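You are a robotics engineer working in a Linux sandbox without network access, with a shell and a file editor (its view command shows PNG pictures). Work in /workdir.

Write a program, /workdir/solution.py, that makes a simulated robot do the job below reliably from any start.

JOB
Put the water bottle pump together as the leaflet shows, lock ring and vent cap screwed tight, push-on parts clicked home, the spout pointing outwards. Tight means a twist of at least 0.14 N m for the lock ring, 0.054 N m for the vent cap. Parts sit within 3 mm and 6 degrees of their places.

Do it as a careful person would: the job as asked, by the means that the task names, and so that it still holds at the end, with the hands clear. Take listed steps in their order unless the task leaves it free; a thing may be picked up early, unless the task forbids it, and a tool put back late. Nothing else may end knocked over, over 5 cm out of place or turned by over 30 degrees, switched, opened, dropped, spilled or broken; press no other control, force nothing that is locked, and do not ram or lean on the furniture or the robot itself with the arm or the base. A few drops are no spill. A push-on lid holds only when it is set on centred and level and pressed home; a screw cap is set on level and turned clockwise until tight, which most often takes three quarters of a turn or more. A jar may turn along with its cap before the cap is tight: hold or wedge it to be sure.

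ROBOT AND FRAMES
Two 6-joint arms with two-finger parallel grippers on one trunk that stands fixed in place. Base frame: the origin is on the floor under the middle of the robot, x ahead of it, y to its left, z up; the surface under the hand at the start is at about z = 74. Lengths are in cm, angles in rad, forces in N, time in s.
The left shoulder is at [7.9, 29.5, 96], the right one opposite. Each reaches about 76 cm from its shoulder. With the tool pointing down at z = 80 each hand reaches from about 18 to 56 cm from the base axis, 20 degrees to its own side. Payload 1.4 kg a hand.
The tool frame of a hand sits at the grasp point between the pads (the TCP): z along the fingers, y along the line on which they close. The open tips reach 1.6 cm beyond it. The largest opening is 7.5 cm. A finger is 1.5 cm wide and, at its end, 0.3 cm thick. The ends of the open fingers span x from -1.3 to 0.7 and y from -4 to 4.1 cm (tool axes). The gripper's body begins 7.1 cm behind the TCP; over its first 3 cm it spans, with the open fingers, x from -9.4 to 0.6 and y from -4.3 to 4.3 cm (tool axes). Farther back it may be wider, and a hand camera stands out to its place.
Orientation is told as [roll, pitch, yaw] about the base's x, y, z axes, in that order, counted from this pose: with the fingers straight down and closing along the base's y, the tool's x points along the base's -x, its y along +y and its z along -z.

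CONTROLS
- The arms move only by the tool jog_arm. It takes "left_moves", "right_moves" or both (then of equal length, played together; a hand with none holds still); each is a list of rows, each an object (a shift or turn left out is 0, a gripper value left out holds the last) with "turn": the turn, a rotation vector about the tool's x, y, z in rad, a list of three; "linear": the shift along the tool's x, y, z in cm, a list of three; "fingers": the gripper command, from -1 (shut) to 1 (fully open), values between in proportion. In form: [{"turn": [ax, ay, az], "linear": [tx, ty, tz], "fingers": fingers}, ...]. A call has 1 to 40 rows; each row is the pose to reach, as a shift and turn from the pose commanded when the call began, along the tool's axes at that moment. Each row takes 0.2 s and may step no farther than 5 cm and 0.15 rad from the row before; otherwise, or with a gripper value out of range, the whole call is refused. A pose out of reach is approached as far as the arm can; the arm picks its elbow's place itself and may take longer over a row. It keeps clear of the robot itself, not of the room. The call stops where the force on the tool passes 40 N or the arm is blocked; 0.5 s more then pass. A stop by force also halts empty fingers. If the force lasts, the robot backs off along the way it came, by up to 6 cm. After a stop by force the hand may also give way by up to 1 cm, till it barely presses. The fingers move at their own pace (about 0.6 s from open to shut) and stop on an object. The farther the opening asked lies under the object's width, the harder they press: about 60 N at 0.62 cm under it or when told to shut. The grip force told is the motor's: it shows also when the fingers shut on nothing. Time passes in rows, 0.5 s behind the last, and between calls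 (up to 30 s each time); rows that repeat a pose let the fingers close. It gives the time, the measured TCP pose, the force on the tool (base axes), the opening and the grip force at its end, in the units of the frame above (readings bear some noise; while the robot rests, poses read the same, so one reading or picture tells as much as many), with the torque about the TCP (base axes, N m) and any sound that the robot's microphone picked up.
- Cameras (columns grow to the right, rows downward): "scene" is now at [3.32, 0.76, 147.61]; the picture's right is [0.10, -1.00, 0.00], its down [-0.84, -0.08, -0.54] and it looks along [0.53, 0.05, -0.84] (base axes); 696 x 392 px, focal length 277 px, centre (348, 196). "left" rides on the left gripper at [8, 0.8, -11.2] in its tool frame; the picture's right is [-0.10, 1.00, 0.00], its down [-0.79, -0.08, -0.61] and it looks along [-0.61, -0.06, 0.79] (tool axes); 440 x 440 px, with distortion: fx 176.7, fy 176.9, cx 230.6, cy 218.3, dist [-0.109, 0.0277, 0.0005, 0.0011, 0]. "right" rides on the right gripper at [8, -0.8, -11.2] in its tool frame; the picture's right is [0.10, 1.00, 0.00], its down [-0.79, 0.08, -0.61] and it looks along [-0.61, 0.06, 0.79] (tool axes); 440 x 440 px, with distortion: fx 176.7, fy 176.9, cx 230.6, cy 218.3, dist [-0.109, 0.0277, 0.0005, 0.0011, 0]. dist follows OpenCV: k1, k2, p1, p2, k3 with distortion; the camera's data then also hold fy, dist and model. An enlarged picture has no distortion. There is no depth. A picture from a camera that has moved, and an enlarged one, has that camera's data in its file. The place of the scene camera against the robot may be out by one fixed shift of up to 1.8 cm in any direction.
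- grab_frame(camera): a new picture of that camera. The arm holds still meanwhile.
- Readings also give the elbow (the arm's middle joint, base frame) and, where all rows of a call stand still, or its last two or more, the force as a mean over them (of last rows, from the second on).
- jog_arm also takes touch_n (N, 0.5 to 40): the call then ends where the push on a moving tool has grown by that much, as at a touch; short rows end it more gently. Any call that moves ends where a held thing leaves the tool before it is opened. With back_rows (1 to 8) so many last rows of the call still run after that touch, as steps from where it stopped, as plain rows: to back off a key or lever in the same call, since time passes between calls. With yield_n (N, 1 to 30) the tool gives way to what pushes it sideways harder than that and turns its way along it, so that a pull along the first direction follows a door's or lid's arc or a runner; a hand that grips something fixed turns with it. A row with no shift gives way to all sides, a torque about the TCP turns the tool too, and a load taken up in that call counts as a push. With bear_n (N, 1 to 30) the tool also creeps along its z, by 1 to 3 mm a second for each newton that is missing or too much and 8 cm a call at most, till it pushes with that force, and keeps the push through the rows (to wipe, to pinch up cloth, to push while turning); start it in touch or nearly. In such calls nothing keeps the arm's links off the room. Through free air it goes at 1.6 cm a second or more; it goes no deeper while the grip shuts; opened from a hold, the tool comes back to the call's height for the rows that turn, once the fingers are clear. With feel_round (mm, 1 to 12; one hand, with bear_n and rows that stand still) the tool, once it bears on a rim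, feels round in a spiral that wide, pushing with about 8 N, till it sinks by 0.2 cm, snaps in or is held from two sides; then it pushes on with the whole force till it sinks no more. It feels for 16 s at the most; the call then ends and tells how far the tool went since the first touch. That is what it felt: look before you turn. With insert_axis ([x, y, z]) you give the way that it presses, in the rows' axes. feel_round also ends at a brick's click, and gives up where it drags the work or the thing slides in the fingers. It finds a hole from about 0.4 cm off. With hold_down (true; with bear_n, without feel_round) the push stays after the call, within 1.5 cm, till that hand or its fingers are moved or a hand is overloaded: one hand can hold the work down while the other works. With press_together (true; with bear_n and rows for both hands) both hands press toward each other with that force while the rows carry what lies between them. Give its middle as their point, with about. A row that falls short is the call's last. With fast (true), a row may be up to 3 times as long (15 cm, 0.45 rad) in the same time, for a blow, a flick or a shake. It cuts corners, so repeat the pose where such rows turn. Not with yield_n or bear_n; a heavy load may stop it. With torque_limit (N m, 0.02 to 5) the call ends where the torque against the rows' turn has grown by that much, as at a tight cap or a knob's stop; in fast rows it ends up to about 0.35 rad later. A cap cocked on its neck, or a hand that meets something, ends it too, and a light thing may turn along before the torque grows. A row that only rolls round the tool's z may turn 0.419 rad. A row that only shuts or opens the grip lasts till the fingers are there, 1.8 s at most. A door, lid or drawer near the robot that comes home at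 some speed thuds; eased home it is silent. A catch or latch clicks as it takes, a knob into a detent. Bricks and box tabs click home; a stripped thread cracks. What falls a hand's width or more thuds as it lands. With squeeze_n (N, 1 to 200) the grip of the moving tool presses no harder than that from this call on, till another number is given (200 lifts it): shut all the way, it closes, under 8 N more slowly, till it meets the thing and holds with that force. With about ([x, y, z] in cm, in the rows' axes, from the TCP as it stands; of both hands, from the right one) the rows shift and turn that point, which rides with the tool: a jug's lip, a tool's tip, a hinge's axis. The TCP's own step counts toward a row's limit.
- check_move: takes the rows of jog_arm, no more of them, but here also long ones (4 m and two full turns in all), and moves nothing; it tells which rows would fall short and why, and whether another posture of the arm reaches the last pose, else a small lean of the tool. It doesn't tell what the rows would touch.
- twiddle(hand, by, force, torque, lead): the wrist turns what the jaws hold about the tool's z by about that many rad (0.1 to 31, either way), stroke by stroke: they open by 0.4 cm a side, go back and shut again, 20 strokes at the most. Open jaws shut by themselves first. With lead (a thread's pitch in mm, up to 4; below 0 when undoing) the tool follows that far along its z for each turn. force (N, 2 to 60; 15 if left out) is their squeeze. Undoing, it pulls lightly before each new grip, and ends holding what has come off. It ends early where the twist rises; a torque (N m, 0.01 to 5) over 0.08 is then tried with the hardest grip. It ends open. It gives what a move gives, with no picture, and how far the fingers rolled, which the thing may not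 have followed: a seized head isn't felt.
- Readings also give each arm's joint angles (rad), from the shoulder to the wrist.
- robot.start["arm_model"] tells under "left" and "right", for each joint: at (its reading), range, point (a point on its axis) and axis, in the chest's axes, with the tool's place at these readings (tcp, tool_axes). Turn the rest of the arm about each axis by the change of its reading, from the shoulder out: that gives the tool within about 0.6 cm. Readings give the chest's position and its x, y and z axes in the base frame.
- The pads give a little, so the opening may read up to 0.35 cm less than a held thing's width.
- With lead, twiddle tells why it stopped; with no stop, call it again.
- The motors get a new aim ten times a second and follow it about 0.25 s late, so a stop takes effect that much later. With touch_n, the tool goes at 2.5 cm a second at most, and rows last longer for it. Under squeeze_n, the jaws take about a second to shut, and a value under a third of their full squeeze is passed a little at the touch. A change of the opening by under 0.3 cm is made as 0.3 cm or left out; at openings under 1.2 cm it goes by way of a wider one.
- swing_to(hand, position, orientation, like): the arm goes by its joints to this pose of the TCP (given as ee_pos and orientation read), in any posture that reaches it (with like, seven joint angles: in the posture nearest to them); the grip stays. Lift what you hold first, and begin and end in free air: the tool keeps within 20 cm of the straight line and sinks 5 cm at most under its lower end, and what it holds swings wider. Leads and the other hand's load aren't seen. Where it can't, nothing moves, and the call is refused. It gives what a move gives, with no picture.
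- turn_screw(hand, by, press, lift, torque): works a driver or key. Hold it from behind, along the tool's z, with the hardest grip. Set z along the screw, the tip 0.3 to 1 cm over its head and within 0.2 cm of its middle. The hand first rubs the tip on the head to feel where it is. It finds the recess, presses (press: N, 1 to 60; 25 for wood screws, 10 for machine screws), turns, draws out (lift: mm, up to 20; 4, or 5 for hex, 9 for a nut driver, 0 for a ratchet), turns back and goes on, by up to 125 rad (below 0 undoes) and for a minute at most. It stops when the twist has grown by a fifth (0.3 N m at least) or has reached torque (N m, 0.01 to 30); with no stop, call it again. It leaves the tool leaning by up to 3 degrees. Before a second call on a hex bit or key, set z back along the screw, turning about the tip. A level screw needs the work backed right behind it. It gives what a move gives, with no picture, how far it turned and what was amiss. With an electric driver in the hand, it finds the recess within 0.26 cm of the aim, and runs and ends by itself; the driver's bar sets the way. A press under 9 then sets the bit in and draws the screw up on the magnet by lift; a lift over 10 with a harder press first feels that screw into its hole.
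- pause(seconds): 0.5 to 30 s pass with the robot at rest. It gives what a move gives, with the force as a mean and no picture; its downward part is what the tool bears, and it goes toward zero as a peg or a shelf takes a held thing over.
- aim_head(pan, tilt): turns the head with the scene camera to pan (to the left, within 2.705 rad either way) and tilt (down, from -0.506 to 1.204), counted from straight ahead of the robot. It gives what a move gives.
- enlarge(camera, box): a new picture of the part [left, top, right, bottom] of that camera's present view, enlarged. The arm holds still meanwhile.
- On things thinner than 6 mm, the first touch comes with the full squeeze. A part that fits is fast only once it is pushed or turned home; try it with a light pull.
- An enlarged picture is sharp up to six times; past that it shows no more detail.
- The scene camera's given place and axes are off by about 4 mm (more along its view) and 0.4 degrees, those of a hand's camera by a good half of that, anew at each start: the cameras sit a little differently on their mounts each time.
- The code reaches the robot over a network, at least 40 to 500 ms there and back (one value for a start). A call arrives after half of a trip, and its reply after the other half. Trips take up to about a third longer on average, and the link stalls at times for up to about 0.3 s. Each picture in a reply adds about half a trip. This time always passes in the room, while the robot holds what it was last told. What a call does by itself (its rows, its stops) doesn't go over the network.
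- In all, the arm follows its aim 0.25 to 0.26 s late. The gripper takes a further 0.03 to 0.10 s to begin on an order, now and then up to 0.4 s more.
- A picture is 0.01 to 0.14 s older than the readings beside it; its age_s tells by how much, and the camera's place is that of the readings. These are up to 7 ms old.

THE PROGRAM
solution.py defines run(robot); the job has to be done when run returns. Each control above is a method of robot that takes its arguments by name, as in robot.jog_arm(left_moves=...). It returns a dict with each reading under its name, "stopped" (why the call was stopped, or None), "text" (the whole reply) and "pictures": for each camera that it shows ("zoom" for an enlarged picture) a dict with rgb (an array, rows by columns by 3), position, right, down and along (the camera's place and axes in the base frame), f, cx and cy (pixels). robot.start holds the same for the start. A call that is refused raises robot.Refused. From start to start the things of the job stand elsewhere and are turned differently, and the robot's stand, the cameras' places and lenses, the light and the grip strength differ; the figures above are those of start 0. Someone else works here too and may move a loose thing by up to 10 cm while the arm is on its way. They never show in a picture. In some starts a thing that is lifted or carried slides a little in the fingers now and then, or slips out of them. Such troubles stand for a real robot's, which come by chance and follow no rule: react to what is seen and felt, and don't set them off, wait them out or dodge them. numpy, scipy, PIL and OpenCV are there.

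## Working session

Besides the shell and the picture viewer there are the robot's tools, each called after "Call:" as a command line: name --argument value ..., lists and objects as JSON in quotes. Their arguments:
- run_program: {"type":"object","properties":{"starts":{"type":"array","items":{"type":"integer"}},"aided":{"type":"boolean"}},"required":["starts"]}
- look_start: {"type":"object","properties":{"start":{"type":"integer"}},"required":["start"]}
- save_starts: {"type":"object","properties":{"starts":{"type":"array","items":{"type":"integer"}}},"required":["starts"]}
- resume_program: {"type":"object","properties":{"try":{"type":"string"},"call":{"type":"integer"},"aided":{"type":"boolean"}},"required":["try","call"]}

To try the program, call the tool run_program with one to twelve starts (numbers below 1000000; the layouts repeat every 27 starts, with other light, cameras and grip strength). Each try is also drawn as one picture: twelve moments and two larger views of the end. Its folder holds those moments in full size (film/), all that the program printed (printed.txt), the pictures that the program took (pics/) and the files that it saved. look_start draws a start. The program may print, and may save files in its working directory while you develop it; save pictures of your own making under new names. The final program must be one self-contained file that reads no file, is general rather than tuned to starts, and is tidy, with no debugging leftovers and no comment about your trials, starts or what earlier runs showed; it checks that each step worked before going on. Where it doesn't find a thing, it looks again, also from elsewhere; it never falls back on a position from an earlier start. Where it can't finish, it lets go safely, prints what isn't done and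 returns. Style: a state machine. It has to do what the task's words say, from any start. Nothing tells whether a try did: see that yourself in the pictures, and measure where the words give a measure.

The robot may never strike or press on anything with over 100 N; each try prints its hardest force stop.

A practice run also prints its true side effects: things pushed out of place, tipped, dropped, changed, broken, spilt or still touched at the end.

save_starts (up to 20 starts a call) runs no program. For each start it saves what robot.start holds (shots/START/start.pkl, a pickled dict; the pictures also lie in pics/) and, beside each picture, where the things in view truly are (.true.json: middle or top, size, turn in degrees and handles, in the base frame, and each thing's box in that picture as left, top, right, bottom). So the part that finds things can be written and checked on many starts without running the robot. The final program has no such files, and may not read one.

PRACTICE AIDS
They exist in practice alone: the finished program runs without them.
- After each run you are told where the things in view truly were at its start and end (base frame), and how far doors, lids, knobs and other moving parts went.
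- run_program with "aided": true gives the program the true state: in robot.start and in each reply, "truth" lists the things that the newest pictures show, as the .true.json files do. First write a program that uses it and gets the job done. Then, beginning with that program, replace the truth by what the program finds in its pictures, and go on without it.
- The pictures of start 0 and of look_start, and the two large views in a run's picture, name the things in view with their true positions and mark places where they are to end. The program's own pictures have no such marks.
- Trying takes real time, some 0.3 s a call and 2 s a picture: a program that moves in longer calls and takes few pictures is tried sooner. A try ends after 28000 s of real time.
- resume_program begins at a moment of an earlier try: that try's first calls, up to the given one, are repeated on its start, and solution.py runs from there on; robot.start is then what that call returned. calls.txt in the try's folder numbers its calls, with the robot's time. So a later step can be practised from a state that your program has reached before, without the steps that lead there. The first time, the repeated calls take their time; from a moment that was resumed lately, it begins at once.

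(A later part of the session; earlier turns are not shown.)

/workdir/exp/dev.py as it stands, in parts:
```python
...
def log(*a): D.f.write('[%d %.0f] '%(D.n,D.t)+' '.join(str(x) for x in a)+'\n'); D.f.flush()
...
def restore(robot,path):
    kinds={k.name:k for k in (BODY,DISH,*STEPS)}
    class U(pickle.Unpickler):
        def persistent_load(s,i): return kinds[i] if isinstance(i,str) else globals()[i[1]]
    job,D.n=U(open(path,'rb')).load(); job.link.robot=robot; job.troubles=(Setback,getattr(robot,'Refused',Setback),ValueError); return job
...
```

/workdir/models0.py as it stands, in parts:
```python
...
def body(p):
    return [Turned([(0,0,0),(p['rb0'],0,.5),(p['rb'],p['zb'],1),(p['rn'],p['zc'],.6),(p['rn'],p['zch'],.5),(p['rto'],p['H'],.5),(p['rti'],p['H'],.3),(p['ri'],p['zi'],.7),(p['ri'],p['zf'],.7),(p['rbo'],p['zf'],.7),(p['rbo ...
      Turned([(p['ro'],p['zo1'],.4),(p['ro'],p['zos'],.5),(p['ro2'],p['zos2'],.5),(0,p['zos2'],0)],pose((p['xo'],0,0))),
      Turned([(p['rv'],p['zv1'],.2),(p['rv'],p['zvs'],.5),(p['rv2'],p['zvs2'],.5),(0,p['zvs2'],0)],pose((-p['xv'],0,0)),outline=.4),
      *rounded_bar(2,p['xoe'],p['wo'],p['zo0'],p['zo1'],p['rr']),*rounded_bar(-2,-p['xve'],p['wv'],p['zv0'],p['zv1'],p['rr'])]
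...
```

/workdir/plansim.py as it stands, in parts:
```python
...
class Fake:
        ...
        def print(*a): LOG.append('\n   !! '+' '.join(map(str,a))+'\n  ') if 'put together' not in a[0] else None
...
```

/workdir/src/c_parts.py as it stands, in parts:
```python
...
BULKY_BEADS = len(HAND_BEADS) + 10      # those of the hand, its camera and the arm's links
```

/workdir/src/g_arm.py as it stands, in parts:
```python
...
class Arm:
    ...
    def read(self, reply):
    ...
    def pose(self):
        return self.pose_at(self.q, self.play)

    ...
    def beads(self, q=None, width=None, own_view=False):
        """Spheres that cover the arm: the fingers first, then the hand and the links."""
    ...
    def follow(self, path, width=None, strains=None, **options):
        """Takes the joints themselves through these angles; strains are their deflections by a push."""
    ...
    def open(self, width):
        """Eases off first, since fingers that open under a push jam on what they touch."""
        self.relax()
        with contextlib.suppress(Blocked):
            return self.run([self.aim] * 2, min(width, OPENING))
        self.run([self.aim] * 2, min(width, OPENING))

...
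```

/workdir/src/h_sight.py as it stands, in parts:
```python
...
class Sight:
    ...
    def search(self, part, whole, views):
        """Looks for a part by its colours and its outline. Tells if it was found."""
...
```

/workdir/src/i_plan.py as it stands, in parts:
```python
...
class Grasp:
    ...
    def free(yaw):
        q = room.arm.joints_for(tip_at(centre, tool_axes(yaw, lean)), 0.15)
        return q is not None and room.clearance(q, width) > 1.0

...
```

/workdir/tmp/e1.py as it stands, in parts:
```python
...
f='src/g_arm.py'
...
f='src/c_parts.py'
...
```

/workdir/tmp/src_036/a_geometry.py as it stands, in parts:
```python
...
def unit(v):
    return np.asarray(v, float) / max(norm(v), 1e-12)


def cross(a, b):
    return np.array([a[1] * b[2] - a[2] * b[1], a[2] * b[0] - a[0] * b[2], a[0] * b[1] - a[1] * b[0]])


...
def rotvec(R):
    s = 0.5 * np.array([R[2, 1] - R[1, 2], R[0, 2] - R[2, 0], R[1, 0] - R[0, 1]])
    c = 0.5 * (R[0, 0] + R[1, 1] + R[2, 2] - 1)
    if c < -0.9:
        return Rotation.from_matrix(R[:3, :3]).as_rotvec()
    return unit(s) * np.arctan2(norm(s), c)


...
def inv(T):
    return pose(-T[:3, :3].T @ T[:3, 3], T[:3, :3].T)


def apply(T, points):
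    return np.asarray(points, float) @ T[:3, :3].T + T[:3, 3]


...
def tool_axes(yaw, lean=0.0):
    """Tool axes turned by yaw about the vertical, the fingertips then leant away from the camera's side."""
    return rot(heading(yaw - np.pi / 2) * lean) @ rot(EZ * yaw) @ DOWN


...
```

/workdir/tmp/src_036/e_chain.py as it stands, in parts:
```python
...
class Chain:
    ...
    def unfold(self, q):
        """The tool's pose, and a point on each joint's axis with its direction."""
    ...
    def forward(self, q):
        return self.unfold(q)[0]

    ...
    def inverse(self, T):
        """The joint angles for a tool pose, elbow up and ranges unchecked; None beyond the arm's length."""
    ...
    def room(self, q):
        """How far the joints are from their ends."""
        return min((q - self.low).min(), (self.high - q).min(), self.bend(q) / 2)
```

```bash
cd /workdir && cat tmp/t25.py; echo ------; cat exp/dev.py; echo -----; cat off.py; cat mk.sh cl.sh ovs.sh pt.sh; ls runs | tail -20; nproc
```

```text
exec(open('/workdir/tmp/t21.py').read().split("if __name__")[0])
import re
RUNS=['036_start%d'%i for i in (8,9,10,11,14,15,16)]+['037_start%d'%i for i in (0,2,5,12,17,18,19)]
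FLIP=pose(R=rot(np.pi*EZ))
for run in RUNS[int(sys.argv[1])::2]:
    H=restore(None,sorted(glob.glob('/workdir/runs/%s/cp/*_survey.pkl'%run),key=lambda f:int(f.split('/')[-1].split('_')[0]))[0])
    rec={r[0]:r for r in pickle.load(open('/workdir/runs/%s/rec.pkl'%run,'rb'))}
    out=[]
    for l in open('/workdir/runs/%s/log.txt'%run):
        if 'put_down' in l and out and 'body' in last: break
        if ' take ' in l: last=l
        m=re.match(r'\[(\d+) \d+\]   fit#\d+ (.) pump body (\S+)',l)
        if not m: continue
        n=int(m[1]); last=globals().get('last','')
        if len(out)>9: break
        try: v=zoom_of(run,n)
        except Exception: continue
        screens=[]
        if m[2]=='s': v.frame=H.sight.head.believed(v.told)
        else:
            r=rec[max(k for k in rec if k<=n)]; a=H.arms['lr'.index(m[2])]; a.read(r[3]); a.aim=r[4]['lr'.index(m[2])][0]; v.frame=a.believed(v.told); screens=a.screens(True)
        T=H.body.pose; th=[(BODY.shape,np.eye(4))]; prior=np.linalg.inv(variance(1,1,.3,.02,.02,.1))
        f=max((refine(v,th,S,prior,screens,expected=T) for S in [T]+slide(v,th,T,1.5,screens)),key=lambda f:f.score)
        if f.score<.45: continue
        g=refine(v,th,f.T@FLIP,prior,screens,(2.5,1.3,.9)); f=refine(v,th,f.T,prior,screens,(2.5,1.3,.9))
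        T=max(f,g,key=lambda f:f.score).T; T=T@FLIP if T[:3,0]@f.T[:3,0]<0 else T
        tight=np.linalg.inv(variance(.05,.05,.05,.005,.005,.05)); sc=screens+[(BODY.shape[:1],T)]
        a,b=(refine(v,[(BODY.shape[1:],np.eye(4))],S,tight,sc,(2.5,1.3,.9)) for S in (T,T@FLIP))
        out.append('%s%+.0f(%+.0f)/%.0f'%(m[2],100*(f.score-g.score),100*(a.score-b.score),100*f.score))
    print(run,*out,flush=True); last=''
------


import pickle,time,traceback,os,builtins
np.set_printoptions(precision=2,suppress=True,linewidth=200)
LIMIT=1800
KEEP=False
REAL=3300
TROUBLES=4
class Dev:
    def __init__(s): s.f=open('log.txt','w'); s.n=0; s.k=0; s.t=0; s.truth={}; s.rec=[]; s.t0=time.time(); s.made=0; s.job=None
D=None
def log(*a): D.f.write('[%d %.0f] '%(D.n,D.t)+' '.join(str(x) for x in a)+'\n'); D.f.flush()
class TooLong(BaseException): pass
_call=Link.call
def call(self,name,**k):
    D.made+=1
    if D.made>LIMIT or time.time()-D.t0>REAL: raise TooLong()
    r=_call(self,name,**k); D.n+=1; D.t=r.get('time_s',D.t)
    for t in r.get('truth') or []: D.truth[t['name']]=t
    if 'left_ee_pos' in r:
        D.rec.append((D.n,name,{a:b for a,b in k.items() if not a.endswith('moves')},{a:b for a,b in r.items() if a not in('pictures','truth')},[(a.aim.copy(),a.q.copy(),a.pose) for a in self.arms]))
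        extra=[l for l in r['text'].split('\n') if l.strip() and not l.startswith(('time_s','left_','right_','left joints','right joints','chest','head pan','truth','stops so far'))]
        if r['stopped'] or extra: log('   REPLY',name,r['stopped'],' | '.join(extra)[:300])
    return r
Link.call=call
_standing=standing
def standing(*a):
    if time.time()-D.t0>REAL: raise TooLong()
    return _standing(*a)
def overlay(view,things,screens,label,size=260):
    im=(255*(view.rgb[:,:,::-1]/255.)**.75).astype(np.uint8); L=Outline(view,things,screens)
    u=np.vstack([view.project(things[0][1][:3,3])[None],L.pixels]); c=(u.min(0)+u.max(0))/2; w=max((u.max(0)-u.min(0)).max()/2*1.15+10,50)
    s=size/(2*w)*(1 if view.camera.side=='scene' else -1); M=np.array([[s,0,size/2-s*c[0]],[0,s,size/2-s*c[1]]])
    im=cv2.warpAffine(im,M,(size,size),flags=cv2.INTER_CUBIC if abs(s)>1 else cv2.INTER_AREA)
    for p in L.pixels@M[:,:2].T+M[:,2]: cv2.circle(im,tuple((p*16).round().astype(int).tolist()),6,(0,255,0),-1,cv2.LINE_AA,4)
    cv2.putText(im,label,(3,12),0,.42,(0,255,255),1,cv2.LINE_AA); os.makedirs('ov',exist_ok=True); cv2.imwrite('ov/%03d.jpg'%D.k,im)
_fit=Sight.fit
def fit_(self,view,part,reach=0.):
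    f=_fit(self,view,part,reach); D.k+=1; d=gap(f.T,part.pose); D.fit=f
    log('  fit#%d'%D.k,view.camera.side[0],part.kind.name,'%.2f'%f.score,f.count,d[:3],np.degrees(d[3:]).round(1))
    overlay(view,[(s,f.T@a) for s,a in part.shapes()],self.screens(view.camera,part),'%d %s %s %.2f'%(D.k,view.camera.side[0],part.kind.name,f.score))
    if KEEP or f.score<.55:
        v={k:x for k,x in view.__dict__.items() if k not in('camera','planes','directed')}
        pickle.dump((v,view.camera.side,part.kind.name,part.pose,f.T,[(k.name,a) for k,a in part.members()],[(a.pose,a.width) for a in self.link.arms]),open('ov/%03d.pkl'%D.k,'wb'))
    return f
Sight.fit=fit_
def show(x): return x.kind.name if isinstance(x,Part) else x.side if isinstance(x,(Arm,Head)) else '%s %.2f'%(x.arm.side,x.slant) if isinstance(x,Grasp) else x.name if isinstance(x,Kind) else '%.2f'%x if isinstance(x,float) else str(x) if isinstance(x,(bool,np.bool_)) else ' '.join(map(show,x)) if isinstance(x,(list,tuple)) and len(x)<4 else ''
def traced(cls,*names,after=False):
    for name in names:
        def wrap_(fn,name):
            def g(self,*a,**k):
                if not after: log(' '+name,*map(show,a))
                r=fn(self,*a,**k)
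                if after: log(' '+name,*map(show,a),'->',show(r))
                return r
            g.__name__=name
            return g
        setattr(cls,name,wrap_(getattr(cls,name),name))
traced(Job,'take','put_down','move','hold','let_go','land','hook','hand_over','push','leave','press','seek','put_away','point_outwards','centre','engage')
_lower=Job.lower
def lower_(self,arm,place,h):
    _lower(self,arm,place,h); log(' lowered to %.2f: beside %.2f above %.2f tilt %.3f'%(h,*self.off_seat(arm.load)),'F',arm.wrench[:3].round())
Job.lower=lower_
_push=Job.push
def push_(self,arm,*a):
    _push(self,arm,*a)
    if arm.load: log(' pushed: beside %.2f above %.2f tilt %.3f'%self.off_seat(arm.load))
Job.push=push_
_rub=Arm.rub
def rub_(self,*a):
    _rub(self,*a); log(' rubbed: beside %.2f above %.2f tilt %.3f'%Job.off_seat(D.job,self.load))
Arm.rub=rub_
traced(Job,'station','inspect','calibrate',after=True)
traced(Sight,'search','calibrate_lens',after=True)
_stroke=Job.stroke
def stroke_(self,*a,**k):
    r=_stroke(self,*a,**k); log(' stroke %.2f@%.1f'%(r,self.turned)); return r
Job.stroke=stroke_
_tinted=Sight.tinted
def tinted_(self,*a):
    r=_tinted(self,*a)
    if not r: log('  NOT TINTED')
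    return r
Sight.tinted=tinted_
def miss_of(arm,T,point):
    return np.r_[apply(arm.pose@inv(T),point)-point,np.degrees(gap(arm.pose,T)[3:])]
_hover=Arm.hover
def hover_(self,T,point,*a,**k):
    n=D.n; r=_hover(self,T,point,*a,**k); q,m=self.nearest(T,point,np.arange(6)==1,np.ones(6))
    log('  hover',self.side[0],D.n-n,'calls; miss',m[:3],np.degrees(m[3:]).round(1),'up %.0f'%(1000*(q[1]-self.q[1])),'lag',((self.aim-self.q)*1000).round().astype(int)); return r
Arm.hover=hover_
_desc=Arm.descend
def desc_(self,T,point,*a,**k):
    r=_desc(self,T,point,*a,**k); log('  descend',miss_of(self,T,point),'F',self.wrench.round()); return r
Arm.descend=desc_
def checkpoint(job,name):
    r,tr=job.link.robot,job.troubles; job.link.robot=job.troubles=None
    class P(pickle.Pickler):
        def persistent_id(s,o): return o.name if isinstance(o,Kind) else ('cls',o.__name__) if isinstance(o,type) and globals().get(o.__name__) is o else None
    os.makedirs('cp',exist_ok=True); tb=job.sight.table
    if tb is not None: cells=tb.cells; tb.cells=cells.astype(np.float32); tb.wall_distance=tb.wall_distance.astype(np.float32)
    with open('cp/%s.pkl'%name,'wb') as f: P(f).dump((job,D.n))
    if tb is not None: tb.cells=cells
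    job.link.robot,job.troubles=r,tr
def restore(robot,path):
    kinds={k.name:k for k in (BODY,DISH,*STEPS)}
    class U(pickle.Unpickler):
        def persistent_load(s,i): return kinds[i] if isinstance(i,str) else globals()[i[1]]
    job,D.n=U(open(path,'rb')).load(); job.link.robot=robot; job.troubles=(Setback,getattr(robot,'Refused',Setback),ValueError); return job
def state_(name):
    fn=getattr(Job,name)
    def g(self):
        D.job=self
        if name in('survey','fetch','fit','check','tighten','mend','recover'): checkpoint(self,'%d_%s'%(D.n,name))
        log('STATE',name,self.todo[0].name if self.todo else '','real %.0f'%(time.time()-D.t0))
        try: r=fn(self)
        except Exception as e:
            log('TROUBLE',repr(e),' < '.join(f.name for f in traceback.extract_tb(e.__traceback__)[::-1] if f.name!='g')[:150])
            if not isinstance(e,Setback): log(traceback.format_exc())
            D.troubles=getattr(D,'troubles',[])+[self.todo[0].name if self.todo else '']
            if D.troubles.count(D.troubles[-1])>TROUBLES: raise TooLong()
            raise
        if name in('check','tighten') and self.part.known: log(' off seat %.2f %.2f %.3f'%self.off_seat(self.part),'clicked',self.link.clicked)
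        if name=='wake': log(' parts',[(p.kind.name.split()[-1],p.middle[:2].round().astype(int).tolist() if p.known else None) for p in self.parts.values()])
        return r
    g.__name__=name; setattr(Job,name,g)
for _n in 'wake survey fetch fit check tighten mend advance recover finish give_up'.split(): state_(_n)
def dev_run(robot,fn):
    global D
    D=Dev()
    for t in robot.start.get('truth') or []: D.truth[t['name']]=t
    try: fn(robot)
    except BaseException: log(traceback.format_exc()); print('EXC',traceback.format_exc()[-300:])
    pickle.dump(D.rec,open('rec.pkl','wb')); log('real %.0f s'%(time.time()-D.t0))
_run=run
def main(robot): _run(robot)
def run(robot): dev_run(robot,main)
-----
import glob,os
_src=''.join(open(f).read() for f in sorted(glob.glob('/workdir/src/*.py')))+open('/workdir/exp/dev.py').read()
exec(compile(_src,'all','exec'),globals())
os.makedirs('/workdir/tmp/o',exist_ok=True); os.chdir('/workdir/tmp/o'); D=Dev()
def parked(H):
    for a in H.arms: a.q=a.home.copy(); a.aim=a.q.copy(); a.width=7.5
import json
def zoom_of(run,n,_c={}):
    if run not in _c:
        calls=[int(l.split()[0]) for l in open('/workdir/runs/%s/calls.txt'%run) if 'enlarge' in l]
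        _c[run]=dict(zip(calls,sorted(glob.glob('/workdir/runs/%s/pics/*_zoom.png'%run),key=lambda f:int(f.split('/')[-1].split('_')[0]))))
    p=_c[run][n][:-4]; j=json.load(open(p+'.json')); j['rgb']=cv2.imread(p+'.png')[:,:,::-1]; return View(j)
#!/bin/bash
# usage: mk.sh experiment.py  -> solution.py = src + experiment
cat src/*.py "$@" > solution.py; python -m py_compile solution.py
#!/bin/bash
# usage: cl.sh RUN [from] [to] : compact log
grep -v "None stops so far: [0-9]*\(, the hardest at [0-9]* N\)\?$" runs/$1/log.txt | awk -v a=${2:-0} -v b=${3:-99999} '{n=substr($1,2)+0} /Traceback/{exit} n>=a&&n<=b' | grep -vE "${DROP:-  fit#|let_go|  hover|STATE (survey|fetch)|station|  descend}" | sed -E 's/^\[([0-9]+) [0-9]+\] +/\1 /; s/ real [0-9]+//; s/the readings are from after the stop//; s/the commanded pose is now the measured one//' | cut -c1-${W:-150} | awk '/ stroke /{printf "%s ",$NF; s=1; next}{if(s)print ""; s=0; print}'
#!/bin/bash
# usage: ovs.sh RUN from to [cols] [scale] [regex]: overlays of calls from..to
f=$(awk -v a=$2 -v b=$3 '{n=substr($1,2)+0} n>=a&&n<=b' runs/$1/log.txt | grep -E "fit#.*${6:-}" | grep -o 'fit#[0-9]*' | cut -c5- | while read i; do printf "runs/$1/ov/%03d.jpg " $i; done)
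python mont.py tmp/m.png ${4:-5} ${5:-0.8} $f
#!/bin/bash
# tail view of ps.sh: only what follows the Nth fitted part
./ps.sh $1 > /dev/null; cat tmp/ps_a$1.txt tmp/ps_b$1.txt | grep -v '^ *$' | uniq | awk -v n=${2:-6} -F'|' '/^[0-9]+ body/{split($1,a,": "); s=a[1]":"; for(i=n+1;i<=NF;i++) s=s $i "|"; print s; next}{print}' | cut -c1-330
035_start4
035_start5
035_start6
035_start7
036_start10
036_start11
036_start12
036_start14
036_start15
036_start16
036_start8
036_start9
037_start0
037_start12
037_start17
037_start18
037_start19
037_start2
037_start5
037_start8
2
```

```bash
cd /workdir && cat plansim.py; ls shots | tr '\n' ' '; ls exp; ls runs/037* | head -50
```

```text
import glob,sys,json,pickle,time,traceback
exec(compile(''.join(open(f).read() for f in sorted(glob.glob('/workdir/src/*.py'))),'all','exec'),globals())
np.set_printoptions(precision=2,suppress=True,linewidth=200)
cv2.setNumThreads(1)
class Fake:
    class Refused(Exception): pass
    def __init__(s,n): s.start=pickle.load(open('/workdir/shots/%d/start.pkl'%n,'rb'))
    def aim_head(s,**k): return {}
    def grab_frame(s,camera): return s.start
    def enlarge(s,camera,box): return {'pictures':{'zoom':s.start['pictures']['scene']}}
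LOG=[]
def follow(s,path,width=None,strains=None,**o):
    s.q=np.array(path[-1]); s.aim=s.q+s.way*.02
    if width is not None: s.width=width; s.grip_force=0
Arm.follow=follow
Arm.hover=lambda s,*a,**k: False
def descend(s,T,point):
    q=s.joints_for(T,0.0)
    if q is None: raise Setback('descend out of reach')
    follow(s,[q])
Arm.descend=descend
Arm.sink=lambda s,T,p,d: follow(s,[s.joints_for(lifted(s.pose,-d),-1)])
def bear(s,p,f): s.link.clicked|=f>15
Arm.bear=bear
def relax(s,width=None):
    s.strain=np.zeros(6)
    if width: s.width=width; s.grip_force=0
Arm.relax=relax
Arm.rub=lambda *a: None
def open_(s,w): s.width=min(w,OPENING); s.grip_force=0
Arm.open=open_
def shut(s,f): s.width=s.load and s.width or s.expect; s.grip_force=20
Arm.shut=shut
_reach=Hands.reach
def reach(s,part,g): g.arm.expect=g.width; _reach(s,part,g)
Hands.reach=reach
Sight.look=lambda *a,**k: True
Sight.find=lambda s: None
def hook(s,arm,place): s.land(arm,lambda: lifted(s.body.pose@place,3))
Fitter.hook=hook
_stroke=Fitter.stroke
def stroke(s,arm,part,lean,a,b,grip):
    t=s.turned; _stroke(s,arm,part,lean,a,b,grip); s.turned=t+6 if grip else 0
    return float(s.turned>THREAD_TURN)
Fitter.stroke=stroke
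def note(name,fmt):
    fn=getattr(Job,name)
    def g(s,*a,**k): LOG.append(fmt(s,*a,**k)); return fn(s,*a,**k)
    setattr(Job,name,g)
short=lambda k:k.name.split()[-1] if k is not SEAL else 'seal'
note('take',lambda s,p,g:'%s:%s%s'%(short(p.kind),g.arm.side[0].upper(),'(%.1f)'%g.slant if g.slant else ''))
note('put_down',lambda s,a,T:'->(%d,%d,%d)'%(*T[:2,3],np.degrees(azimuth(T[:3,0]))))
note('advance',lambda s:'|')
_screw=Job.screw
def screw(s,arm,part): LOG.append('span%.1f'%np.ptp(s.turning(arm,part.kind,s.body.pose)[2])); return _screw(s,arm,part)
Job.screw=screw
def build(n,seed=0):
    rng=np.random.default_rng(n+1000*seed); J=Job(Fake(n)); T={}
    for c in ('scene','left','right'):
        for t in json.load(open('/workdir/shots/%d/pics/000_%s.true.json'%(n,c)))['things']: T[t['name']]=t
    view=J.sight.survey()
    for k,p in J.parts.items():
        if k is BALL: continue
        t=T.get('small dish',T.get('valve ball')) if k is DISH else T[k.name]; c=np.array(t['centre']); yaw=np.radians(t['yaw'])
        if k is PIPE:
            f=J.sight.identify(view,p,c,J.sight.screens(J.sight.head))
            R=set_down(k,f.T)[:3,:3] if f.score>.5 and abs(f.T[2,2])<.5 and not seed else rot(rng.uniform(0,6.3)*EZ)@k.lying[0][:3,:3]; z=k.lying[0][2,3]
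        elif k is SPOUT: L=k.lying[rng.integers(2)]; R=rot(yaw*EZ)@L[:3,:3]; z=L[2,3]
        else: R=rot(yaw*EZ); z=0
        p.rest(pose((*(c-R@k.middle)[:2],TABLE+z),R))
    J.sight.table.account_for(view,[p for p in J.parts.values() if p.parent is None])
    for a in J.arms: follow(a,[a.home],OPENING)
    J.uncalibrated=[]
    return J
def shove(J,p,rng):
    spots,clear=J.free_spots(p); d=np.linalg.norm(spots-p.middle,axis=1); ok=np.flatnonzero((clear>p.kind.radius+1)&(d>6)&(d<10))
    if len(ok): p.rest(pose((spots[rng.choice(ok)]-p.middle)*(1,1,0))@p.pose)
if __name__=='__main__':
    seed=int(sys.argv[1])
    for n in map(int,sys.argv[2:]):
        LOG.clear(); J=build(n,seed); t=time.process_time(); rng=np.random.default_rng(seed*100+n)
        if seed:
            for k in (BODY,*STEPS):
                if k is not BALL and rng.random()<.3: shove(J,J.parts[k],rng)
        print_=print
        def print(*a): LOG.append('\n   !! '+' '.join(map(str,a))+'\n  ') if 'put together' not in a[0] else None
        PATIENCE=20
        try: J.work(J.survey)
        except Exception: LOG.append(traceback.format_exc())
        del print
        print('%d body(%d,%d) %.0fs %s:'%(n,*build(n).body.pose[:2,3],time.process_time()-t,'DONE' if not J.todo else 'FAIL'),*LOG,flush=True)
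0 1 10 11 12 13 14 15 16 17 18 19 2 3 4 5 6 7 8 9 bot3.py
common.py
dev.py
e1.py
e10.py
e11.py
e12.py
e13.py
e14.py
e15.py
e16.py
e17.py
e18.py
e19.py
e2.py
e20.py
e21.py
e3.py
e4.py
e5.py
e6.py
e7.py
e8.py
e9.py
runs/037_start0:
calls.txt
cp
film
film.png
log.txt
ov
pics
printed.txt
rec.pkl
solution.py

runs/037_start12:
calls.txt
cp
film
film.png
log.txt
ov
pics
printed.txt
rec.pkl
solution.py

runs/037_start17:
calls.txt
cp
film
film.png
log.txt
ov
pics
printed.txt
rec.pkl
solution.py

runs/037_start18:
calls.txt
cp
film
film.png
log.txt
ov
pics
printed.txt
rec.pkl
solution.py

runs/037_start19:
calls.txt
```

```bash
cd /workdir && W=220 ./cl.sh 037_start17 | tail -40; echo; W=200 ./cl.sh 037_start12 | grep -n -A25 -B3 'hand_over' | sed -n 1,90p
```

```text
747 move pump body 
747 take pump body right 0.00
759 put_down right 
774 take riser pipe left 0.20
783 hand_over left
787 take riser pipe right 0.00
802 STATE fit riser pipe
803 hold left riser pipe
812 engage right 
812 land right 
827 lowered to 0.65: beside 0.08 above 0.68 tilt 0.012 F [-3. -2.  2.]
828 push right 
831 REPLY jog_arm None heard: snap
832 pushed: beside 0.18 above 0.05 tilt 0.020
832 leave right
834 STATE check riser pipe
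839 inspect right riser pipe -> True
839 off seat 0.04 -0.07 0.013 clicked True
839 STATE advance riser pipe
850 take spout right 0.20
858 hand_over right
862 take spout left 0.00
876 put_down left 
889 take spout right 0.00
900 STATE fit spout
901 hold left spout
905 REPLY jog_arm None left hand out of reach, approached as far as the arm can: row 1 (row 1: the arm would meet the other arm; short by 2.8 cm and 0.052 rad)
905 TROUBLE Setback('the left arm fell short by 2.8 cm and 0.052 rad') run < set_joints < hover < hover_ < reach < hold < set_on < fit
905 STATE recover spout
906 REPLY jog_arm None left hand out of reach, approached as far as the arm can: row 1 (row 1: the arm would meet the other arm; short by 1.3 cm and 0.035 rad)
906 TROUBLE Setback('the left arm fell short by 1.3 cm and 0.035 rad') run < follow < slide_to < lift < withdraw < recover
906 STATE recover spout
907 REPLY jog_arm None left hand out of reach, approached as far as the arm can: row 1 (row 1: the arm would meet the other arm; short by 1.4 cm and 0.035 rad)
907 TROUBLE Setback('the left arm fell short by 1.4 cm and 0.035 rad') run < follow < slide_to < lift < withdraw < recover
907 STATE recover spout
908 REPLY jog_arm None left hand out of reach, approached as far as the arm can: row 1 (row 1: the arm would meet the other arm; short by 1.3 cm and 0.035 rad)
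908 TROUBLE Setback('the left arm fell short by 1.3 cm and 0.035 rad') run < follow < slide_to < lift < withdraw < recover
908 STATE recover spout
909 REPLY jog_arm None left hand out of reach, approached as far as the arm can: row 1 (row 1: the arm would meet the other arm; short by 1.3 cm and 0.035 rad)
909 TROUBLE Setback('the left arm fell short by 1.3 cm and 0.035 rad') run < follow < slide_to < lift < withdraw < recover

108-722 take riser pipe right 0.20
109-732 put_down right 
110-746 take riser pipe right 0.00
111:755 hand_over right
112-759 take riser pipe left 0.00
113-773 STATE fit riser pipe
114-774 hold right riser pipe
115-784 engage left 
116-784 land left 
117-806 lowered to 0.65: beside 0.19 above 1.56 tilt 0.010 F [-3.  1.  6.]
118-808 rubbed: beside 0.26 above 1.54 tilt 0.008
119-809 land left 
120-829 lowered to 0.65: beside 0.00 above 0.70 tilt 0.002 F [-3.  2.  2.]
121-830 push left 
122-833 REPLY jog_arm None heard: snap
123-834 pushed: beside 0.04 above -0.03 tilt 0.009
124-834 leave left
125-836 STATE check riser pipe
126-841 inspect left riser pipe -> True
127-841 off seat 0.05 -0.12 0.010 clicked True
128-841 STATE advance riser pipe
129-850 move spout  
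130-850 take spout right 0.67
131-862 put_down right 
132-877 take spout right 0.00
133:889 hand_over right
134-893 take spout left 0.00
135:893 TROUBLE Setback("out of the left arm's reach") travel < reach < take < hand_over < bring < fetch
136-893 STATE recover spout
137-899 search press top   -> True
138-899 put_away right
139-899 put_down right 
140-916 search press top   -> True
141-916 take spout right 0.00
142:926 hand_over right
143-930 take spout left 0.00
144:930 TROUBLE Setback("out of the left arm's reach") travel < reach < take < hand_over < bring < fetch
145-930 STATE recover spout
146-936 search press top   -> True
147-936 put_away right
148-936 put_down right 
149-953 search press top   -> True
150-953 take spout right 0.00
151:962 hand_over right
152-966 take spout left 0.00
153:966 TROUBLE Setback("out of the left arm's reach") travel < reach < take < hand_over < bring < fetch
154-966 STATE recover spout
155-970 put_away right
156-970 put_down right 
157-986 take spout right 0.00
158:994 hand_over right
159-998 take spout left 0.00
160:1000 TROUBLE Lost('the spout is not where it was') reach < take < hand_over < bring < fetch
161-1000 STATE recover spout
162-1005 put_away right
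163-1005 put_down right 
164-1021 take spout right 0.20
165:1030 hand_over right
166-1034 take spout left 0.00
167-1048 STATE fit spout
168-1049 hold right spout
169-1059 engage left 
170-1059 land left 
171-1069 lowered to 0.45: beside 0.05 above 0.47 tilt 0.014 F [-3.  1.  1.]
172-1070 push left 
173-1073 REPLY jog_arm None heard: snap
174-1074 pushed: beside 0.05 above -0.02 tilt 0.023
175-1074 leave left
176-1076 STATE check spout
177-1081 inspect left spout -> True
178-1081 off seat 0.02 0.02 0.011 clicked True
179-1081 STATE advance spout
180-1090 move press top  
181-1090 take press top right 0.40
182-1099 put_down right 
183-1114 take press top left 0.00
184-1123 STATE fit press top
185-1124 engage left 
186-1124 land left 
187-1142 lowered to 0.25: beside 0.12 above 0.28 tilt 0.008 F [-3.  2.  1.]
188-1143 push left 
189-1146 REPLY jog_arm None heard: snap
190-1147 pushed: beside 0.11 above 0.10 tilt 0.004
```

```bash
cd /workdir && cat > tmp/t30.py <<'EOF'
exec(open('/workdir/off.py').read())
import sys
run='037_start17'
H=restore(None,'/workdir/runs/%s/cp/900_fit.pkl'%run)
rec=pickle.load(open('/workdir/runs/%s/rec.pkl'%run,'rb'))
def near(H,ql,qr,wl,wr):
    a,b=H.arms[0].beads(ql,wl),H.arms[1].beads(qr,wr)
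    d=cdist(a[:,:3],b[:,:3])-a[:,3:]-b[:,3]
    i,j=np.unravel_index(d.argmin(),d.shape); return d.min(),i-len(a),j-len(b),a[i],b[j]
for r in rec:
    if 900<=r[0]<=907:
        print(r[0],r[1],near(H,r[4][0][1],r[4][1][1],r[3]['left_width'],r[3]['right_width']), 'aim',near(H,r[4][0][0],r[4][1][0],r[3]['left_width'],r[3]['right_width'])[0], r[4][0][2][:3,3], r[4][1][2][:3,3])
print(H.body.pose)
for run in sorted(os.listdir('/workdir/runs')):
    if run[:3] in('035','036','037'):
        rec=pickle.load(open('/workdir/runs/%s/rec.pkl'%run,'rb'))
        ds=[(near(H,r[4][0][0],r[4][1][0],r[3]['left_width'],r[3]['right_width'])[:3],r[0],'meet' in r[3]['text']) for r in rec[::2]]
        big=[d for d in ds if d[0][1]>-32 or d[0][2]>-32]
        print(run,*['%.1f(%d,%d)@%d%s'%(*d[0],d[1],'!'*d[2]) for d in sorted(big)[:1]],'|',*['%.1f(%d,%d)@%d%s'%(*d[0],d[1],'!'*d[2]) for d in sorted(d for d in ds if d[0][1]>-20 and d[0][2]>-20)[:1]])
print(BULKY_BEADS)
EOF
python tmp/t30.py; grep -l "meet the other" runs/*/log.txt
```

```text
900 jog_arm (np.float64(25.56773288099202), np.int64(-30), np.int64(-1), array([ 30.77,  36.62, 108.89,   1.18]), array([40.39, 10.12, 97.12,  3.8 ])) aim 24.263584980282584 [ 31.39  40.05 103.88] [36.11  6.6  79.52]
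901 jog_arm (np.float64(39.46858277151484), np.int64(-30), np.int64(-29), array([ 30.72,  36.61, 108.87,   1.18]), array([39.94, -2.8 , 97.87,  1.3 ])) aim 39.105216303052885 [ 31.33  40.04 103.85] [42.62 -9.74 89.38]
902 jog_arm (np.float64(2.7821621769046976), np.int64(-69), np.int64(-38), array([37.07,  0.38, 92.73,  1.18]), array([39.2 , -3.14, 95.8 ,  1.18])) aim 3.014495280610711 [32.89 -0.03 83.32] [42.79 -9.65 89.44]
904 jog_arm (np.float64(3.939077864993859), np.int64(-1), np.int64(-38), array([31.84,  1.66, 94.45,  3.8 ]), array([39.22, -3.14, 95.82,  1.18])) aim 3.6560502332445513 [35.35 -2.09 76.47] [42.82 -9.65 89.45]
905 jog_arm (np.float64(3.734179399981336), np.int64(-1), np.int64(-38), array([32.01,  1.58, 94.61,  3.8 ]), array([39.23, -3.13, 95.82,  1.18])) aim 3.8810071612696913 [35.87 -2.36 76.76] [42.83 -9.64 89.45]
906 jog_arm (np.float64(3.7404248030040907), np.int64(-1), np.int64(-38), array([32.04,  1.59, 94.63,  3.8 ]), array([39.25, -3.14, 95.84,  1.18])) aim 3.7018172106674694 [35.92 -2.5  76.84] [42.85 -9.66 89.47]
907 jog_arm (np.float64(3.760709411667788), np.int64(-1), np.int64(-38), array([32.03,  1.6 , 94.62,  3.8 ]), array([39.25, -3.15, 95.86,  1.18])) aim 3.6785646196696753 [35.92 -2.51 76.84] [42.88 -9.66 89.48]
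[[ 0.7   0.72  0.   39.71]
 [-0.72  0.7   0.   -6.08]
 [ 0.   -0.    1.   74.  ]
 [ 0.    0.    0.    1.  ]]
035_start0 3.6(-27,-90)@395 | 42.3(-9,-3)@549
035_start1 3.7(-69,-10)@578 | 5.0(-15,-10)@581
035_start2 21.2(-10,-87)@81 | 49.9(-6,-6)@130
035_start3 -2.0(-69,-10)@858 | 5.2(-15,-10)@711
035_start4 2.7(-15,-69)@898 | 6.8(-1,-10)@806
035_start5 4.5(-28,-59)@445 | 26.4(-10,-9)@62
035_start6 3.3(-69,-10)@776 | 3.6(-15,-10)@779
035_start7 4.1(-90,-27)@604 | 22.7(-10,-9)@318
036_start10 2.8(-15,-69)@899 | 3.4(-15,-10)@531
036_start11 4.9(-15,-69)@807 | 6.2(-15,-10)@527
036_start12 3.4(-69,-1)@976 | 7.0(-10,-1)@649
036_start14 2.6(-69,-1)@1003 | 7.7(-10,-1)@878
036_start15 0.5(-10,-28)@732 | 6.0(-10,-1)@739
036_start16 3.7(-29,-38)@1166 | 6.6(-1,-10)@1013
036_start8 25.6(-10,-9)@74 | 25.6(-10,-9)@74
036_start9 4.7(-15,-69)@965 | 6.5(-15,-10)@867
037_start0 2.1(-15,-69)@929 | 4.3(-15,-10)@606
037_start12 3.2(-69,-1)@1052 | 4.6(-10,-1)@778
037_start17 3.7(-1,-69)@904 | 5.7(-1,-10)@807
037_start18 1.9(-69,-1)@908 | 7.3(-10,-1)@858
037_start19 5.1(-69,-10)@596 | 8.2(-1,-10)@638
037_start2 4.5(-27,-45)@893 | 6.6(-1,-10)@808
037_start5 1.3(-30,-52)@963 | 3.8(-1,-10)@881
037_start8 3.4(-69,-1)@1063 | 4.7(-10,-1)@678
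29
runs/037_start17/log.txt
```

```bash
cd /workdir && cat > exp/e22.py <<'EOF'

def main(robot):
    H=restore(robot,'/workdir/runs/037_start17/cp/900_fit.pkl')
    L,R=H.arms; rng=np.random.default_rng(0); out=[]
    body=H.body.pose
    for trial in range(6):
        # right arm at a working pose, raised into free air
        while True:
            T=pose((rng.uniform(36,44),rng.uniform(-10,0),rng.uniform(92,98)),tool_axes(rng.uniform(-1.0,2.6),rng.choice([0,.14,-.2,-.4,.76])))
            q=R.chain.inverse(T)
            if q is not None and R.chain.room(q)>.15: break
        R.follow([q]); R.run([R.aim]*2)
        qr=R.aim.copy(); n=0; t0=time.time()
        while n<70:
            T=pose(R.chain.forward(qr)[:3,3]+rng.uniform([-12,-4,-14],[10,14,4]),tool_axes(rng.uniform(-2.2,0.6),rng.choice([0,.14,-.2,-.4,.76,.76,.76])))
            away=unit(np.array([rng.uniform(-1,0.3),1,rng.uniform(-.3,.3)]))
            Ts=[pose(T[:3,3]+away*d,T[:3,:3]) for d in np.arange(16,-1,-1.0)]
            qs=[L.chain.inverse(t) for t in Ts]
            if any(q is None or L.chain.room(q)<.05 for q in qs): continue
            def dist(q):
                a,b=L.beads(q),R.beads(qr); return (cdist(a[:,:3],b[:,:3])-a[:,3:]-b[:,3]).min()
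            if dist(qs[0])<8 or dist(qs[-1])>0: continue
            back=inv(L.chain.forward(L.aim))
            rows=[{'linear':(back@t)[:3,3].tolist(),'turn':rotvec((back@t)[:3,:3]).tolist()} for t in Ts]
            try: r=robot.check_move(left_moves=rows)
            except robot.Refused as e: log('refused',e); n+=1; continue
            n+=1; out.append((qr,R.q.copy(),qs,r['text'],L.width,R.width))
            if n<3: log(r['text'][:600])
    pickle.dump(out,open('cm.pkl','wb'))
EOF
./mk.sh exp/dev.py exp/e22.py
```

```text
(no output)
```

Call:
resume_program --try "037_start17" --call 900

```text
start 17: the program ran to its end; ended at 1668 s after 432 calls; force stops 0; side effects: pump spout is still touched; picture: runs/038_start17/film.png
truly, at the start (base frame, cm): pump body middle [46.7, 30.0, 76.9], turned -71.0 degrees; seal ring middle [30.5, 31.9, 74.4], turned -178.0 degrees; valve ball middle [35.8, 15.9, 75.2], turned -98.0 degrees; bellows middle [47.5, 14.1, 77.6], turned 60.0 degrees; valve cage middle [61.3, -6.7, 75.3], turned 156.0 degrees; lock ring middle [55.7, 5.2, 74.9], turned -135.0 degrees; vent cap middle [47.6, 0.2, 74.8], turned 27.0 degrees; riser pipe middle [37.7, 3.1, 74.8], turned 95.0 degrees; spout middle [32.6, -14.2, 74.8], turned 154.0 degrees; press top middle [55.0, -24.3, 75.0], turned -102.0 degrees; small dish middle [35.8, 15.9, 74.5], turned -98.0 degrees; new lamp disc middle [37.0, -45.0, 74.9], turned -90.0 degrees; frosted lens middle [47.0, -42.0, 74.8], turned -90.0 degrees; spot lamp base middle [44.0, -60.0, 76.9], turned -90.0 degrees; reflector middle [55.0, -48.0, 75.2], turned -90.0 degrees; burnt lamp disc middle [33.0, -70.0, 74.9], turned -90.0 degrees
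truly, at the end (base frame, cm): pump body middle [39.6, -6.3, 76.9], turned -45.0 degrees; seal ring middle [39.4, -6.2, 78.4], turned -166.0 degrees; valve ball middle [39.4, -6.2, 79.8], turned -7.0 degrees; bellows middle [39.4, -6.2, 82.4], turned -138.0 degrees; valve cage middle [39.4, -6.2, 80.1], turned -116.0 degrees; lock ring middle [39.4, -6.2, 79.3], turned 49.0 degrees; vent cap middle [36.1, -2.8, 78.0], turned -105.0 degrees; riser pipe middle [43.0, -9.8, 80.4], turned 150.0 degrees; spout middle [38.5, -6.5, 94.1], turned -68.0 degrees; press top middle [55.0, -24.3, 75.0], turned -102.0 degrees; small dish middle [35.8, 15.9, 74.5], turned -98.0 degrees; leaflet middle [76.8, -1.0, 87.3], turned -88.0 degrees; frosted lens middle [47.0, -42.0, 74.8], turned -90.0 degrees
```

```bash
cd /workdir && cut -c1-700 runs/038_start17/log.txt | head -20; python - <<'EOF'
import pickle,re,collections
o=pickle.load(open('/workdir/runs/038_start17/cm.pkl','rb')); print(len(o))
c=collections.Counter(re.sub(r'[\d.]+','N',x[3])[:200] for x in o)
for k,v in c.most_common(8): print(v,k)
EOF
```

```text
[902 1602] left hand would fall short: row 13, 14, 15, 16, 17 (row 13: the arm would meet the other arm; short by 1.1 cm and 0.0 rad; no clear posture reaches the last pose from here; it does with the tool turned by [-0.209, 0.105, -0.122] rad about the base axes)
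[902 1602] left hand would fall short: row 13, 14, 15, 16, 17 (row 13: the arm would meet the other arm; short by 0.6 cm and 0.0 rad; no clear posture reaches the last pose from here; it does with the tool turned by [-0.192, 0.035, -0.175] rad about the base axes)
[904 1615] left hand would fall short: row 9, 10, 11, 12, 13, 14, 15, 16, 17 (row 9: the arm would meet the other arm; short by 0.7 cm and 0.0 rad; no clear posture reaches the last pose from here; it does with the tool turned by [-0.436, 0.279, -0.052] rad about the base axes)
[904 1615] left hand would fall short: row 17 (row 17: the arm would meet the other arm; short by 0.5 cm and 0.0 rad; no clear posture reaches the last pose from here; it does with the tool turned by [-0.105, 0.157, -0.175] rad about the base axes)
[906 1625] left hand would fall short: row 9, 10, 11, 12, 13, 14, 15, 16, 17 (row 9: the arm would meet the other arm; short by 0.6 cm and 0.0 rad; no clear posture reaches the last pose from here; it does with the tool turned by [-0.524, 0.035, -0.07] rad about the base axes)
[906 1625] left hand would fall short: row 9, 10, 11, 12, 13, 14, 15, 16, 17 (row 9: the arm would meet the other arm; short by 0.9 cm and 0.0 rad; no clear posture reaches the last pose from here; it does with the tool turned by [-0.349, -0.14, -0.367] rad about the base axes)
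[908 1637] left hand would fall short: row 8, 9, 10, 11, 12, 13, 14, 15, 16, 17 (row 8: the arm would meet the other arm; short by 1.3 cm and 0.0 rad; no clear posture reaches the last pose from here; it does with the tool turned by [0.227, -0.454, -0.14] rad about the base axes)
[908 1637] left hand would fall short: row 14, 15, 16, 17 (row 14: the arm would meet the other arm; short by 1.3 cm and 0.0 rad; no clear posture reaches the last pose from here; it does with the tool turned by [-0.419, -0.314, 0.052] rad about the base axes)
[910 1648] left hand would fall short: row 16, 17 (row 16: the arm would meet the other arm; short by 0.5 cm and 0.0 rad; no clear posture reaches the last pose from here; it does with the tool turned by [-0.192, -0.052, -0.175] rad about the base axes)
[910 1648] left hand would fall short: row 8, 9, 10, 11, 12, 13, 14, 15, 16, 17 (row 8: the arm would meet the other arm; short by 1.2 cm and 0.0 rad; no clear posture reaches the last pose from here; it does with the tool turned by [-0.436, 0.279, -0.07] rad about the base axes)
[912 1661] left hand would fall short: row 13, 14, 15, 16, 17 (row 13: the arm would meet the other arm; short by 0.6 cm and 0.0 rad; no clear posture reaches the last pose from here; it does with the tool turned by [0.087, -0.227, -0.105] rad about the base axes)
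[912 1661] left hand would fall short: row 11, 12, 13, 14, 15, 16, 17 (row 11: the arm would meet the other arm; short by 0.4 cm and 0.0 rad; no clear posture reaches the last pose from here; it does with the tool turned by [0.419, -0.314, 0.052] rad about the base axes)
[912 1661] real 60 s
420
124 every row is in reach
37 left hand would fall short: row N, N, N, N, N, N, N (row N: the arm would meet the other arm; short by N cm and N rad; no clear posture reaches the last pose from here; it does with the tool turned by
29 left hand would fall short: row N, N, N, N, N (row N: the arm would meet the other arm; short by N cm and N rad; no clear posture reaches the last pose from here; it does with the tool turned by [-N, 
26 left hand would fall short: row N, N, N, N, N, N, N, N (row N: the arm would meet the other arm; short by N cm and N rad; no clear posture reaches the last pose from here; it does with the tool turned
22 left hand would fall short: row N, N, N, N, N, N, N, N, N (row N: the arm would meet the other arm; short by N cm and N rad; no clear posture reaches the last pose from here; it does with the tool tur
19 left hand would fall short: row N, N, N, N, N, N (row N: the arm would meet the other arm; short by N cm and N rad; no clear posture reaches the last pose from here; it does with the tool turned by [-
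15 left hand would fall short: row N, N, N, N (row N: the arm would meet the other arm; short by N cm and N rad; no clear posture reaches the last pose from here; it does with the tool turned by [-N, N, 
14 left hand would fall short: row N, N, N, N, N, N, N, N, N, N (row N: the arm would meet the other arm; short by N cm and N rad; no clear posture reaches the last pose from here; it does with the tool 
```

```bash
cd /workdir && cat > tmp/t31.py <<'EOF'
exec(open('/workdir/off.py').read())
import collections
H=restore(None,'/workdir/runs/037_start17/cp/900_fit.pkl'); L,R=H.arms
for a in H.arms: a.errors[:]=0
o=pickle.load(open('/workdir/runs/038_start17/cm.pkl','rb'))
B=[];free=[]
for qr,qrm,qs,text,wl,wr in o:
    m=re.search(r'\(row (\d+): the arm would meet the other arm; short by ([\d.]+)',text)
    if not m: free.append((qs[-1],qrm,wl,wr)); continue
    i=int(m[1])-1; s=float(m[2]); x=i-s
    if x<0: continue
    j=int(x); q=qs[j]+(x-j)*(qs[j+1]-qs[j]); B.append((q,qrm,wl,wr,qr))
def near(q,qr,wl,wr):
    a,b=L.beads(q,wl),R.beads(qr,wr); d=cdist(a[:,:3],b[:,:3])-a[:,3:]-b[:,3]
    i,j=np.unravel_index(d.argmin(),d.shape); return d.min(),int(i-len(a)),int(j-len(b))
if __name__=='__main__':
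    N=[near(*b[:4]) for b in B]
    print(len(B),np.percentile([n[0] for n in N],[0,5,25,50,75,95,100]))
    g=collections.defaultdict(list)
    for d,i,j in N: g[(i if i>-30 else 'f',j if j>-30 else 'f')].append(round(d,1))
    for k,v in sorted(g.items(),key=lambda kv:-max(kv[1]))[:22]: print(k,len(v),min(v),np.median(v),max(v))
    T,P,A=L.chain.unfold(np.array([0,0,1.5,0,0,0.])); print(apply(inv(T),P)); print(L.chain.wrist_in_tool, A@T[:3,:3])
    print('free',np.percentile([near(*b)[0] for b in free],[0,5,25,50]))
EOF
python tmp/t31.py
```

```text
285 [-2.57 -1.51 -0.07  0.87  1.88  2.79  3.83]
(-29, -10) 1 3.8 3.8 3.8
(-1, -1) 20 1.0 2.0 3.2
(-1, 'f') 61 -0.2 1.5 3.2
(-1, -2) 1 2.7 2.7 2.7
(-2, -10) 10 -0.1 0.65 2.6
(-2, -1) 14 0.7 2.25 2.6
(-14, -1) 2 0.5 1.55 2.6
(-15, -10) 1 2.5 2.5 2.5
(-1, -15) 1 2.5 2.5 2.5
(-1, -14) 11 0.7 2.0 2.5
('f', -15) 3 -1.9 -1.1 2.5
(-2, -5) 2 1.0 1.75 2.5
(-27, -27) 1 2.4 2.4 2.4
(-3, -1) 2 1.9 2.0999999999999996 2.3
(-1, -21) 3 2.2 2.3 2.3
(-1, -10) 31 -1.2 0.2 2.2
(-1, -18) 6 -1.2 1.05 2.2
(-1, -24) 2 1.5 1.75 2.0
(-1, -11) 1 1.9 1.9 1.9
(-29, 'f') 8 -1.8 0.24999999999999997 1.7
('f', -11) 1 1.7 1.7 1.7
(-2, 'f') 3 1.0 1.0 1.7
[[ 31.87 -36.04 -16.63]
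 [ 27.93 -33.76 -16.63]
 [  1.6  -31.9  -16.63]
 [ -4.4   -7.4  -16.63]
 [ -8.35  -0.   -16.63]
 [ -4.4    0.   -13.09]]
[ -4.4   -0.   -16.63] [[ 1.   -0.07 -0.  ]
 [-0.   -0.   -1.  ]
 [-0.   -0.   -1.  ]
 [-0.   -0.   -1.  ]
 [-1.   -0.    0.  ]
 [-0.   -0.   -1.  ]]
free [-4.57 -2.49 -1.73 -1.23]
```

```bash
cd /workdir && cat > tmp/t32.py <<'EOF'
__name__='x'
exec(open('/workdir/tmp/t31.py').read())
from scipy.optimize import least_squares
# data from real runs: accepted configurations
acc=[]
for run in sorted(os.listdir('/workdir/runs')):
    if run[:3] in('035','036','037'):
        rec=pickle.load(open('/workdir/runs/%s/rec.pkl'%run,'rb'))
        for r in rec[::3]:
            c=(r[4][0][1],r[4][1][1],r[3]['left_width'],r[3]['right_width'])
            if 'meet' not in r[3]['text'] and abs(r[4][0][2][1,3]-r[4][1][2][1,3])<16 and near(*c)[0]<4.5: acc.append(c)
rec=pickle.load(open('/workdir/runs/037_start17/rec.pkl','rb')); r=[r for r in rec if r[0]==905][0]
bad=(r[4][0][1],r[4][1][1],r[3]['left_width'],r[3]['right_width'])
print(len(acc))
def frames(arm,q,w):
    T,P,A=arm.chain.unfold(q); wrist=apply(T,arm.chain.wrist_in_tool)
    f4=pose(wrist,np.c_[A[4],A[3],cross(A[4],A[3])])   # x: j5 axis, y: pitch axis
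    f5=pose(wrist,np.c_[A[4],cross(A[5],A[4]),A[5]])
    d=unit(P[3]-P[2]); f3=pose(P[3],np.c_[d,A[3],cross(d,A[3])])
    b=arm.beads(q,w); return f3,f4,f5,T,b
def prep(cs): return [(frames(L,c[0],c[2]),frames(R,c[1],c[3])) for c in cs]
PB,PF,PA,PX=prep(B),prep(free),prep(acc),prep([bad])
print(apply(inv(PB[0][0][1]),L.chain.unfold(B[0][0])[1]))
x0=np.array([0,0,0,4.2, 4,0,0,3.8, 0,0,0,4.2, -4.4,0,-10.5,3.2, -4.4,0,-13.5,3.2, 7,0,0,4.2, 1.5, 0,0,0,0.])
def beads(F,x):
    f3,f4,f5,T,b=F; b=b.copy(); e=x[:24].reshape(6,4)
    b[-1]=np.r_[apply(f4,e[1,:3]),e[1,3]]; b[-2]=np.r_[apply(f3,e[0,:3]),e[0,3]]
    b[-15]=np.r_[apply(f5,e[2,:3]),e[2,3]]; b[-17]=np.r_[apply(T,e[3,:3]),e[3,3]]; b[-16]=np.r_[apply(T,e[4,:3]),e[4,3]]
    b[-10,3]+=x[25]; b[:-29,3]+=x[26]; b[-29:-17,3]+=x[27]; b[-9:-2,3]+=x[28]
    return np.vstack([b,np.r_[apply(f4,e[5,:3]),e[5,3]]])
def dist(P,x):
    out=[]
    for a,b in P:
        a,b=beads(a,x),beads(b,x); out.append((cdist(a[:,:3],b[:,:3])-a[:,3:]-b[:,3]).min()-x[24])
    return np.array(out)
print(L.beads(B[0][0])[-18:,3])
x0[4]=apply(inv(PB[0][0][1]),L.chain.unfold(B[0][0])[1])[4,0]; x0[20]=2*x0[4]
s=least_squares(lambda x:np.r_[dist(PB,x),3*dist(PX,x),np.minimum(dist(PF,x),0),np.minimum(dist(PA[::4],x),0),.3*(x-x0)],x0,loss='soft_l1',f_scale=.5,max_nfev=25)
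x=s.x; print(x[:24].reshape(6,4),x[24:]); print(np.percentile(dist(PB,x),[0,5,25,50,75,95,100]),dist(PX,x),np.percentile(dist(PA,x),[0,5,25,50]))
EOF
time python tmp/t32.py
```

```text
1796
[[-37.35  -0.     2.48]
 [-34.13  -0.     5.7 ]
 [-17.14  -0.    25.9 ]
 [  0.    -0.     7.39]
 [  3.96  -0.    -0.  ]
 [ -0.     2.27  -2.71]]
[1.3 3.2 3.2 1.5 4.2 0.7 0.7 0.7 1.8 4.2 4.2 4.2 4.2 4.2 4.2 4.2 4.2 3.8]
[[  1.05  -0.66  -1.15   6.11]
 [  8.56  -0.89   0.94   2.94]
 [ -6.72  -0.37   1.45   3.49]
 [ -3.16   0.21 -10.68   2.34]
 [ -3.58  -0.77 -12.89   3.48]
 [  7.4   -1.45  -2.6    3.33]] [-1.7   0.06  0.22 -0.4   0.09]
[-2.74 -0.86 -0.29  0.09  0.46  1.32  3.49] [0.61] [-1.12  0.2   1.51  2.43]
real	0m58.331s
user	1m0.258s
sys	0m0.080s
```

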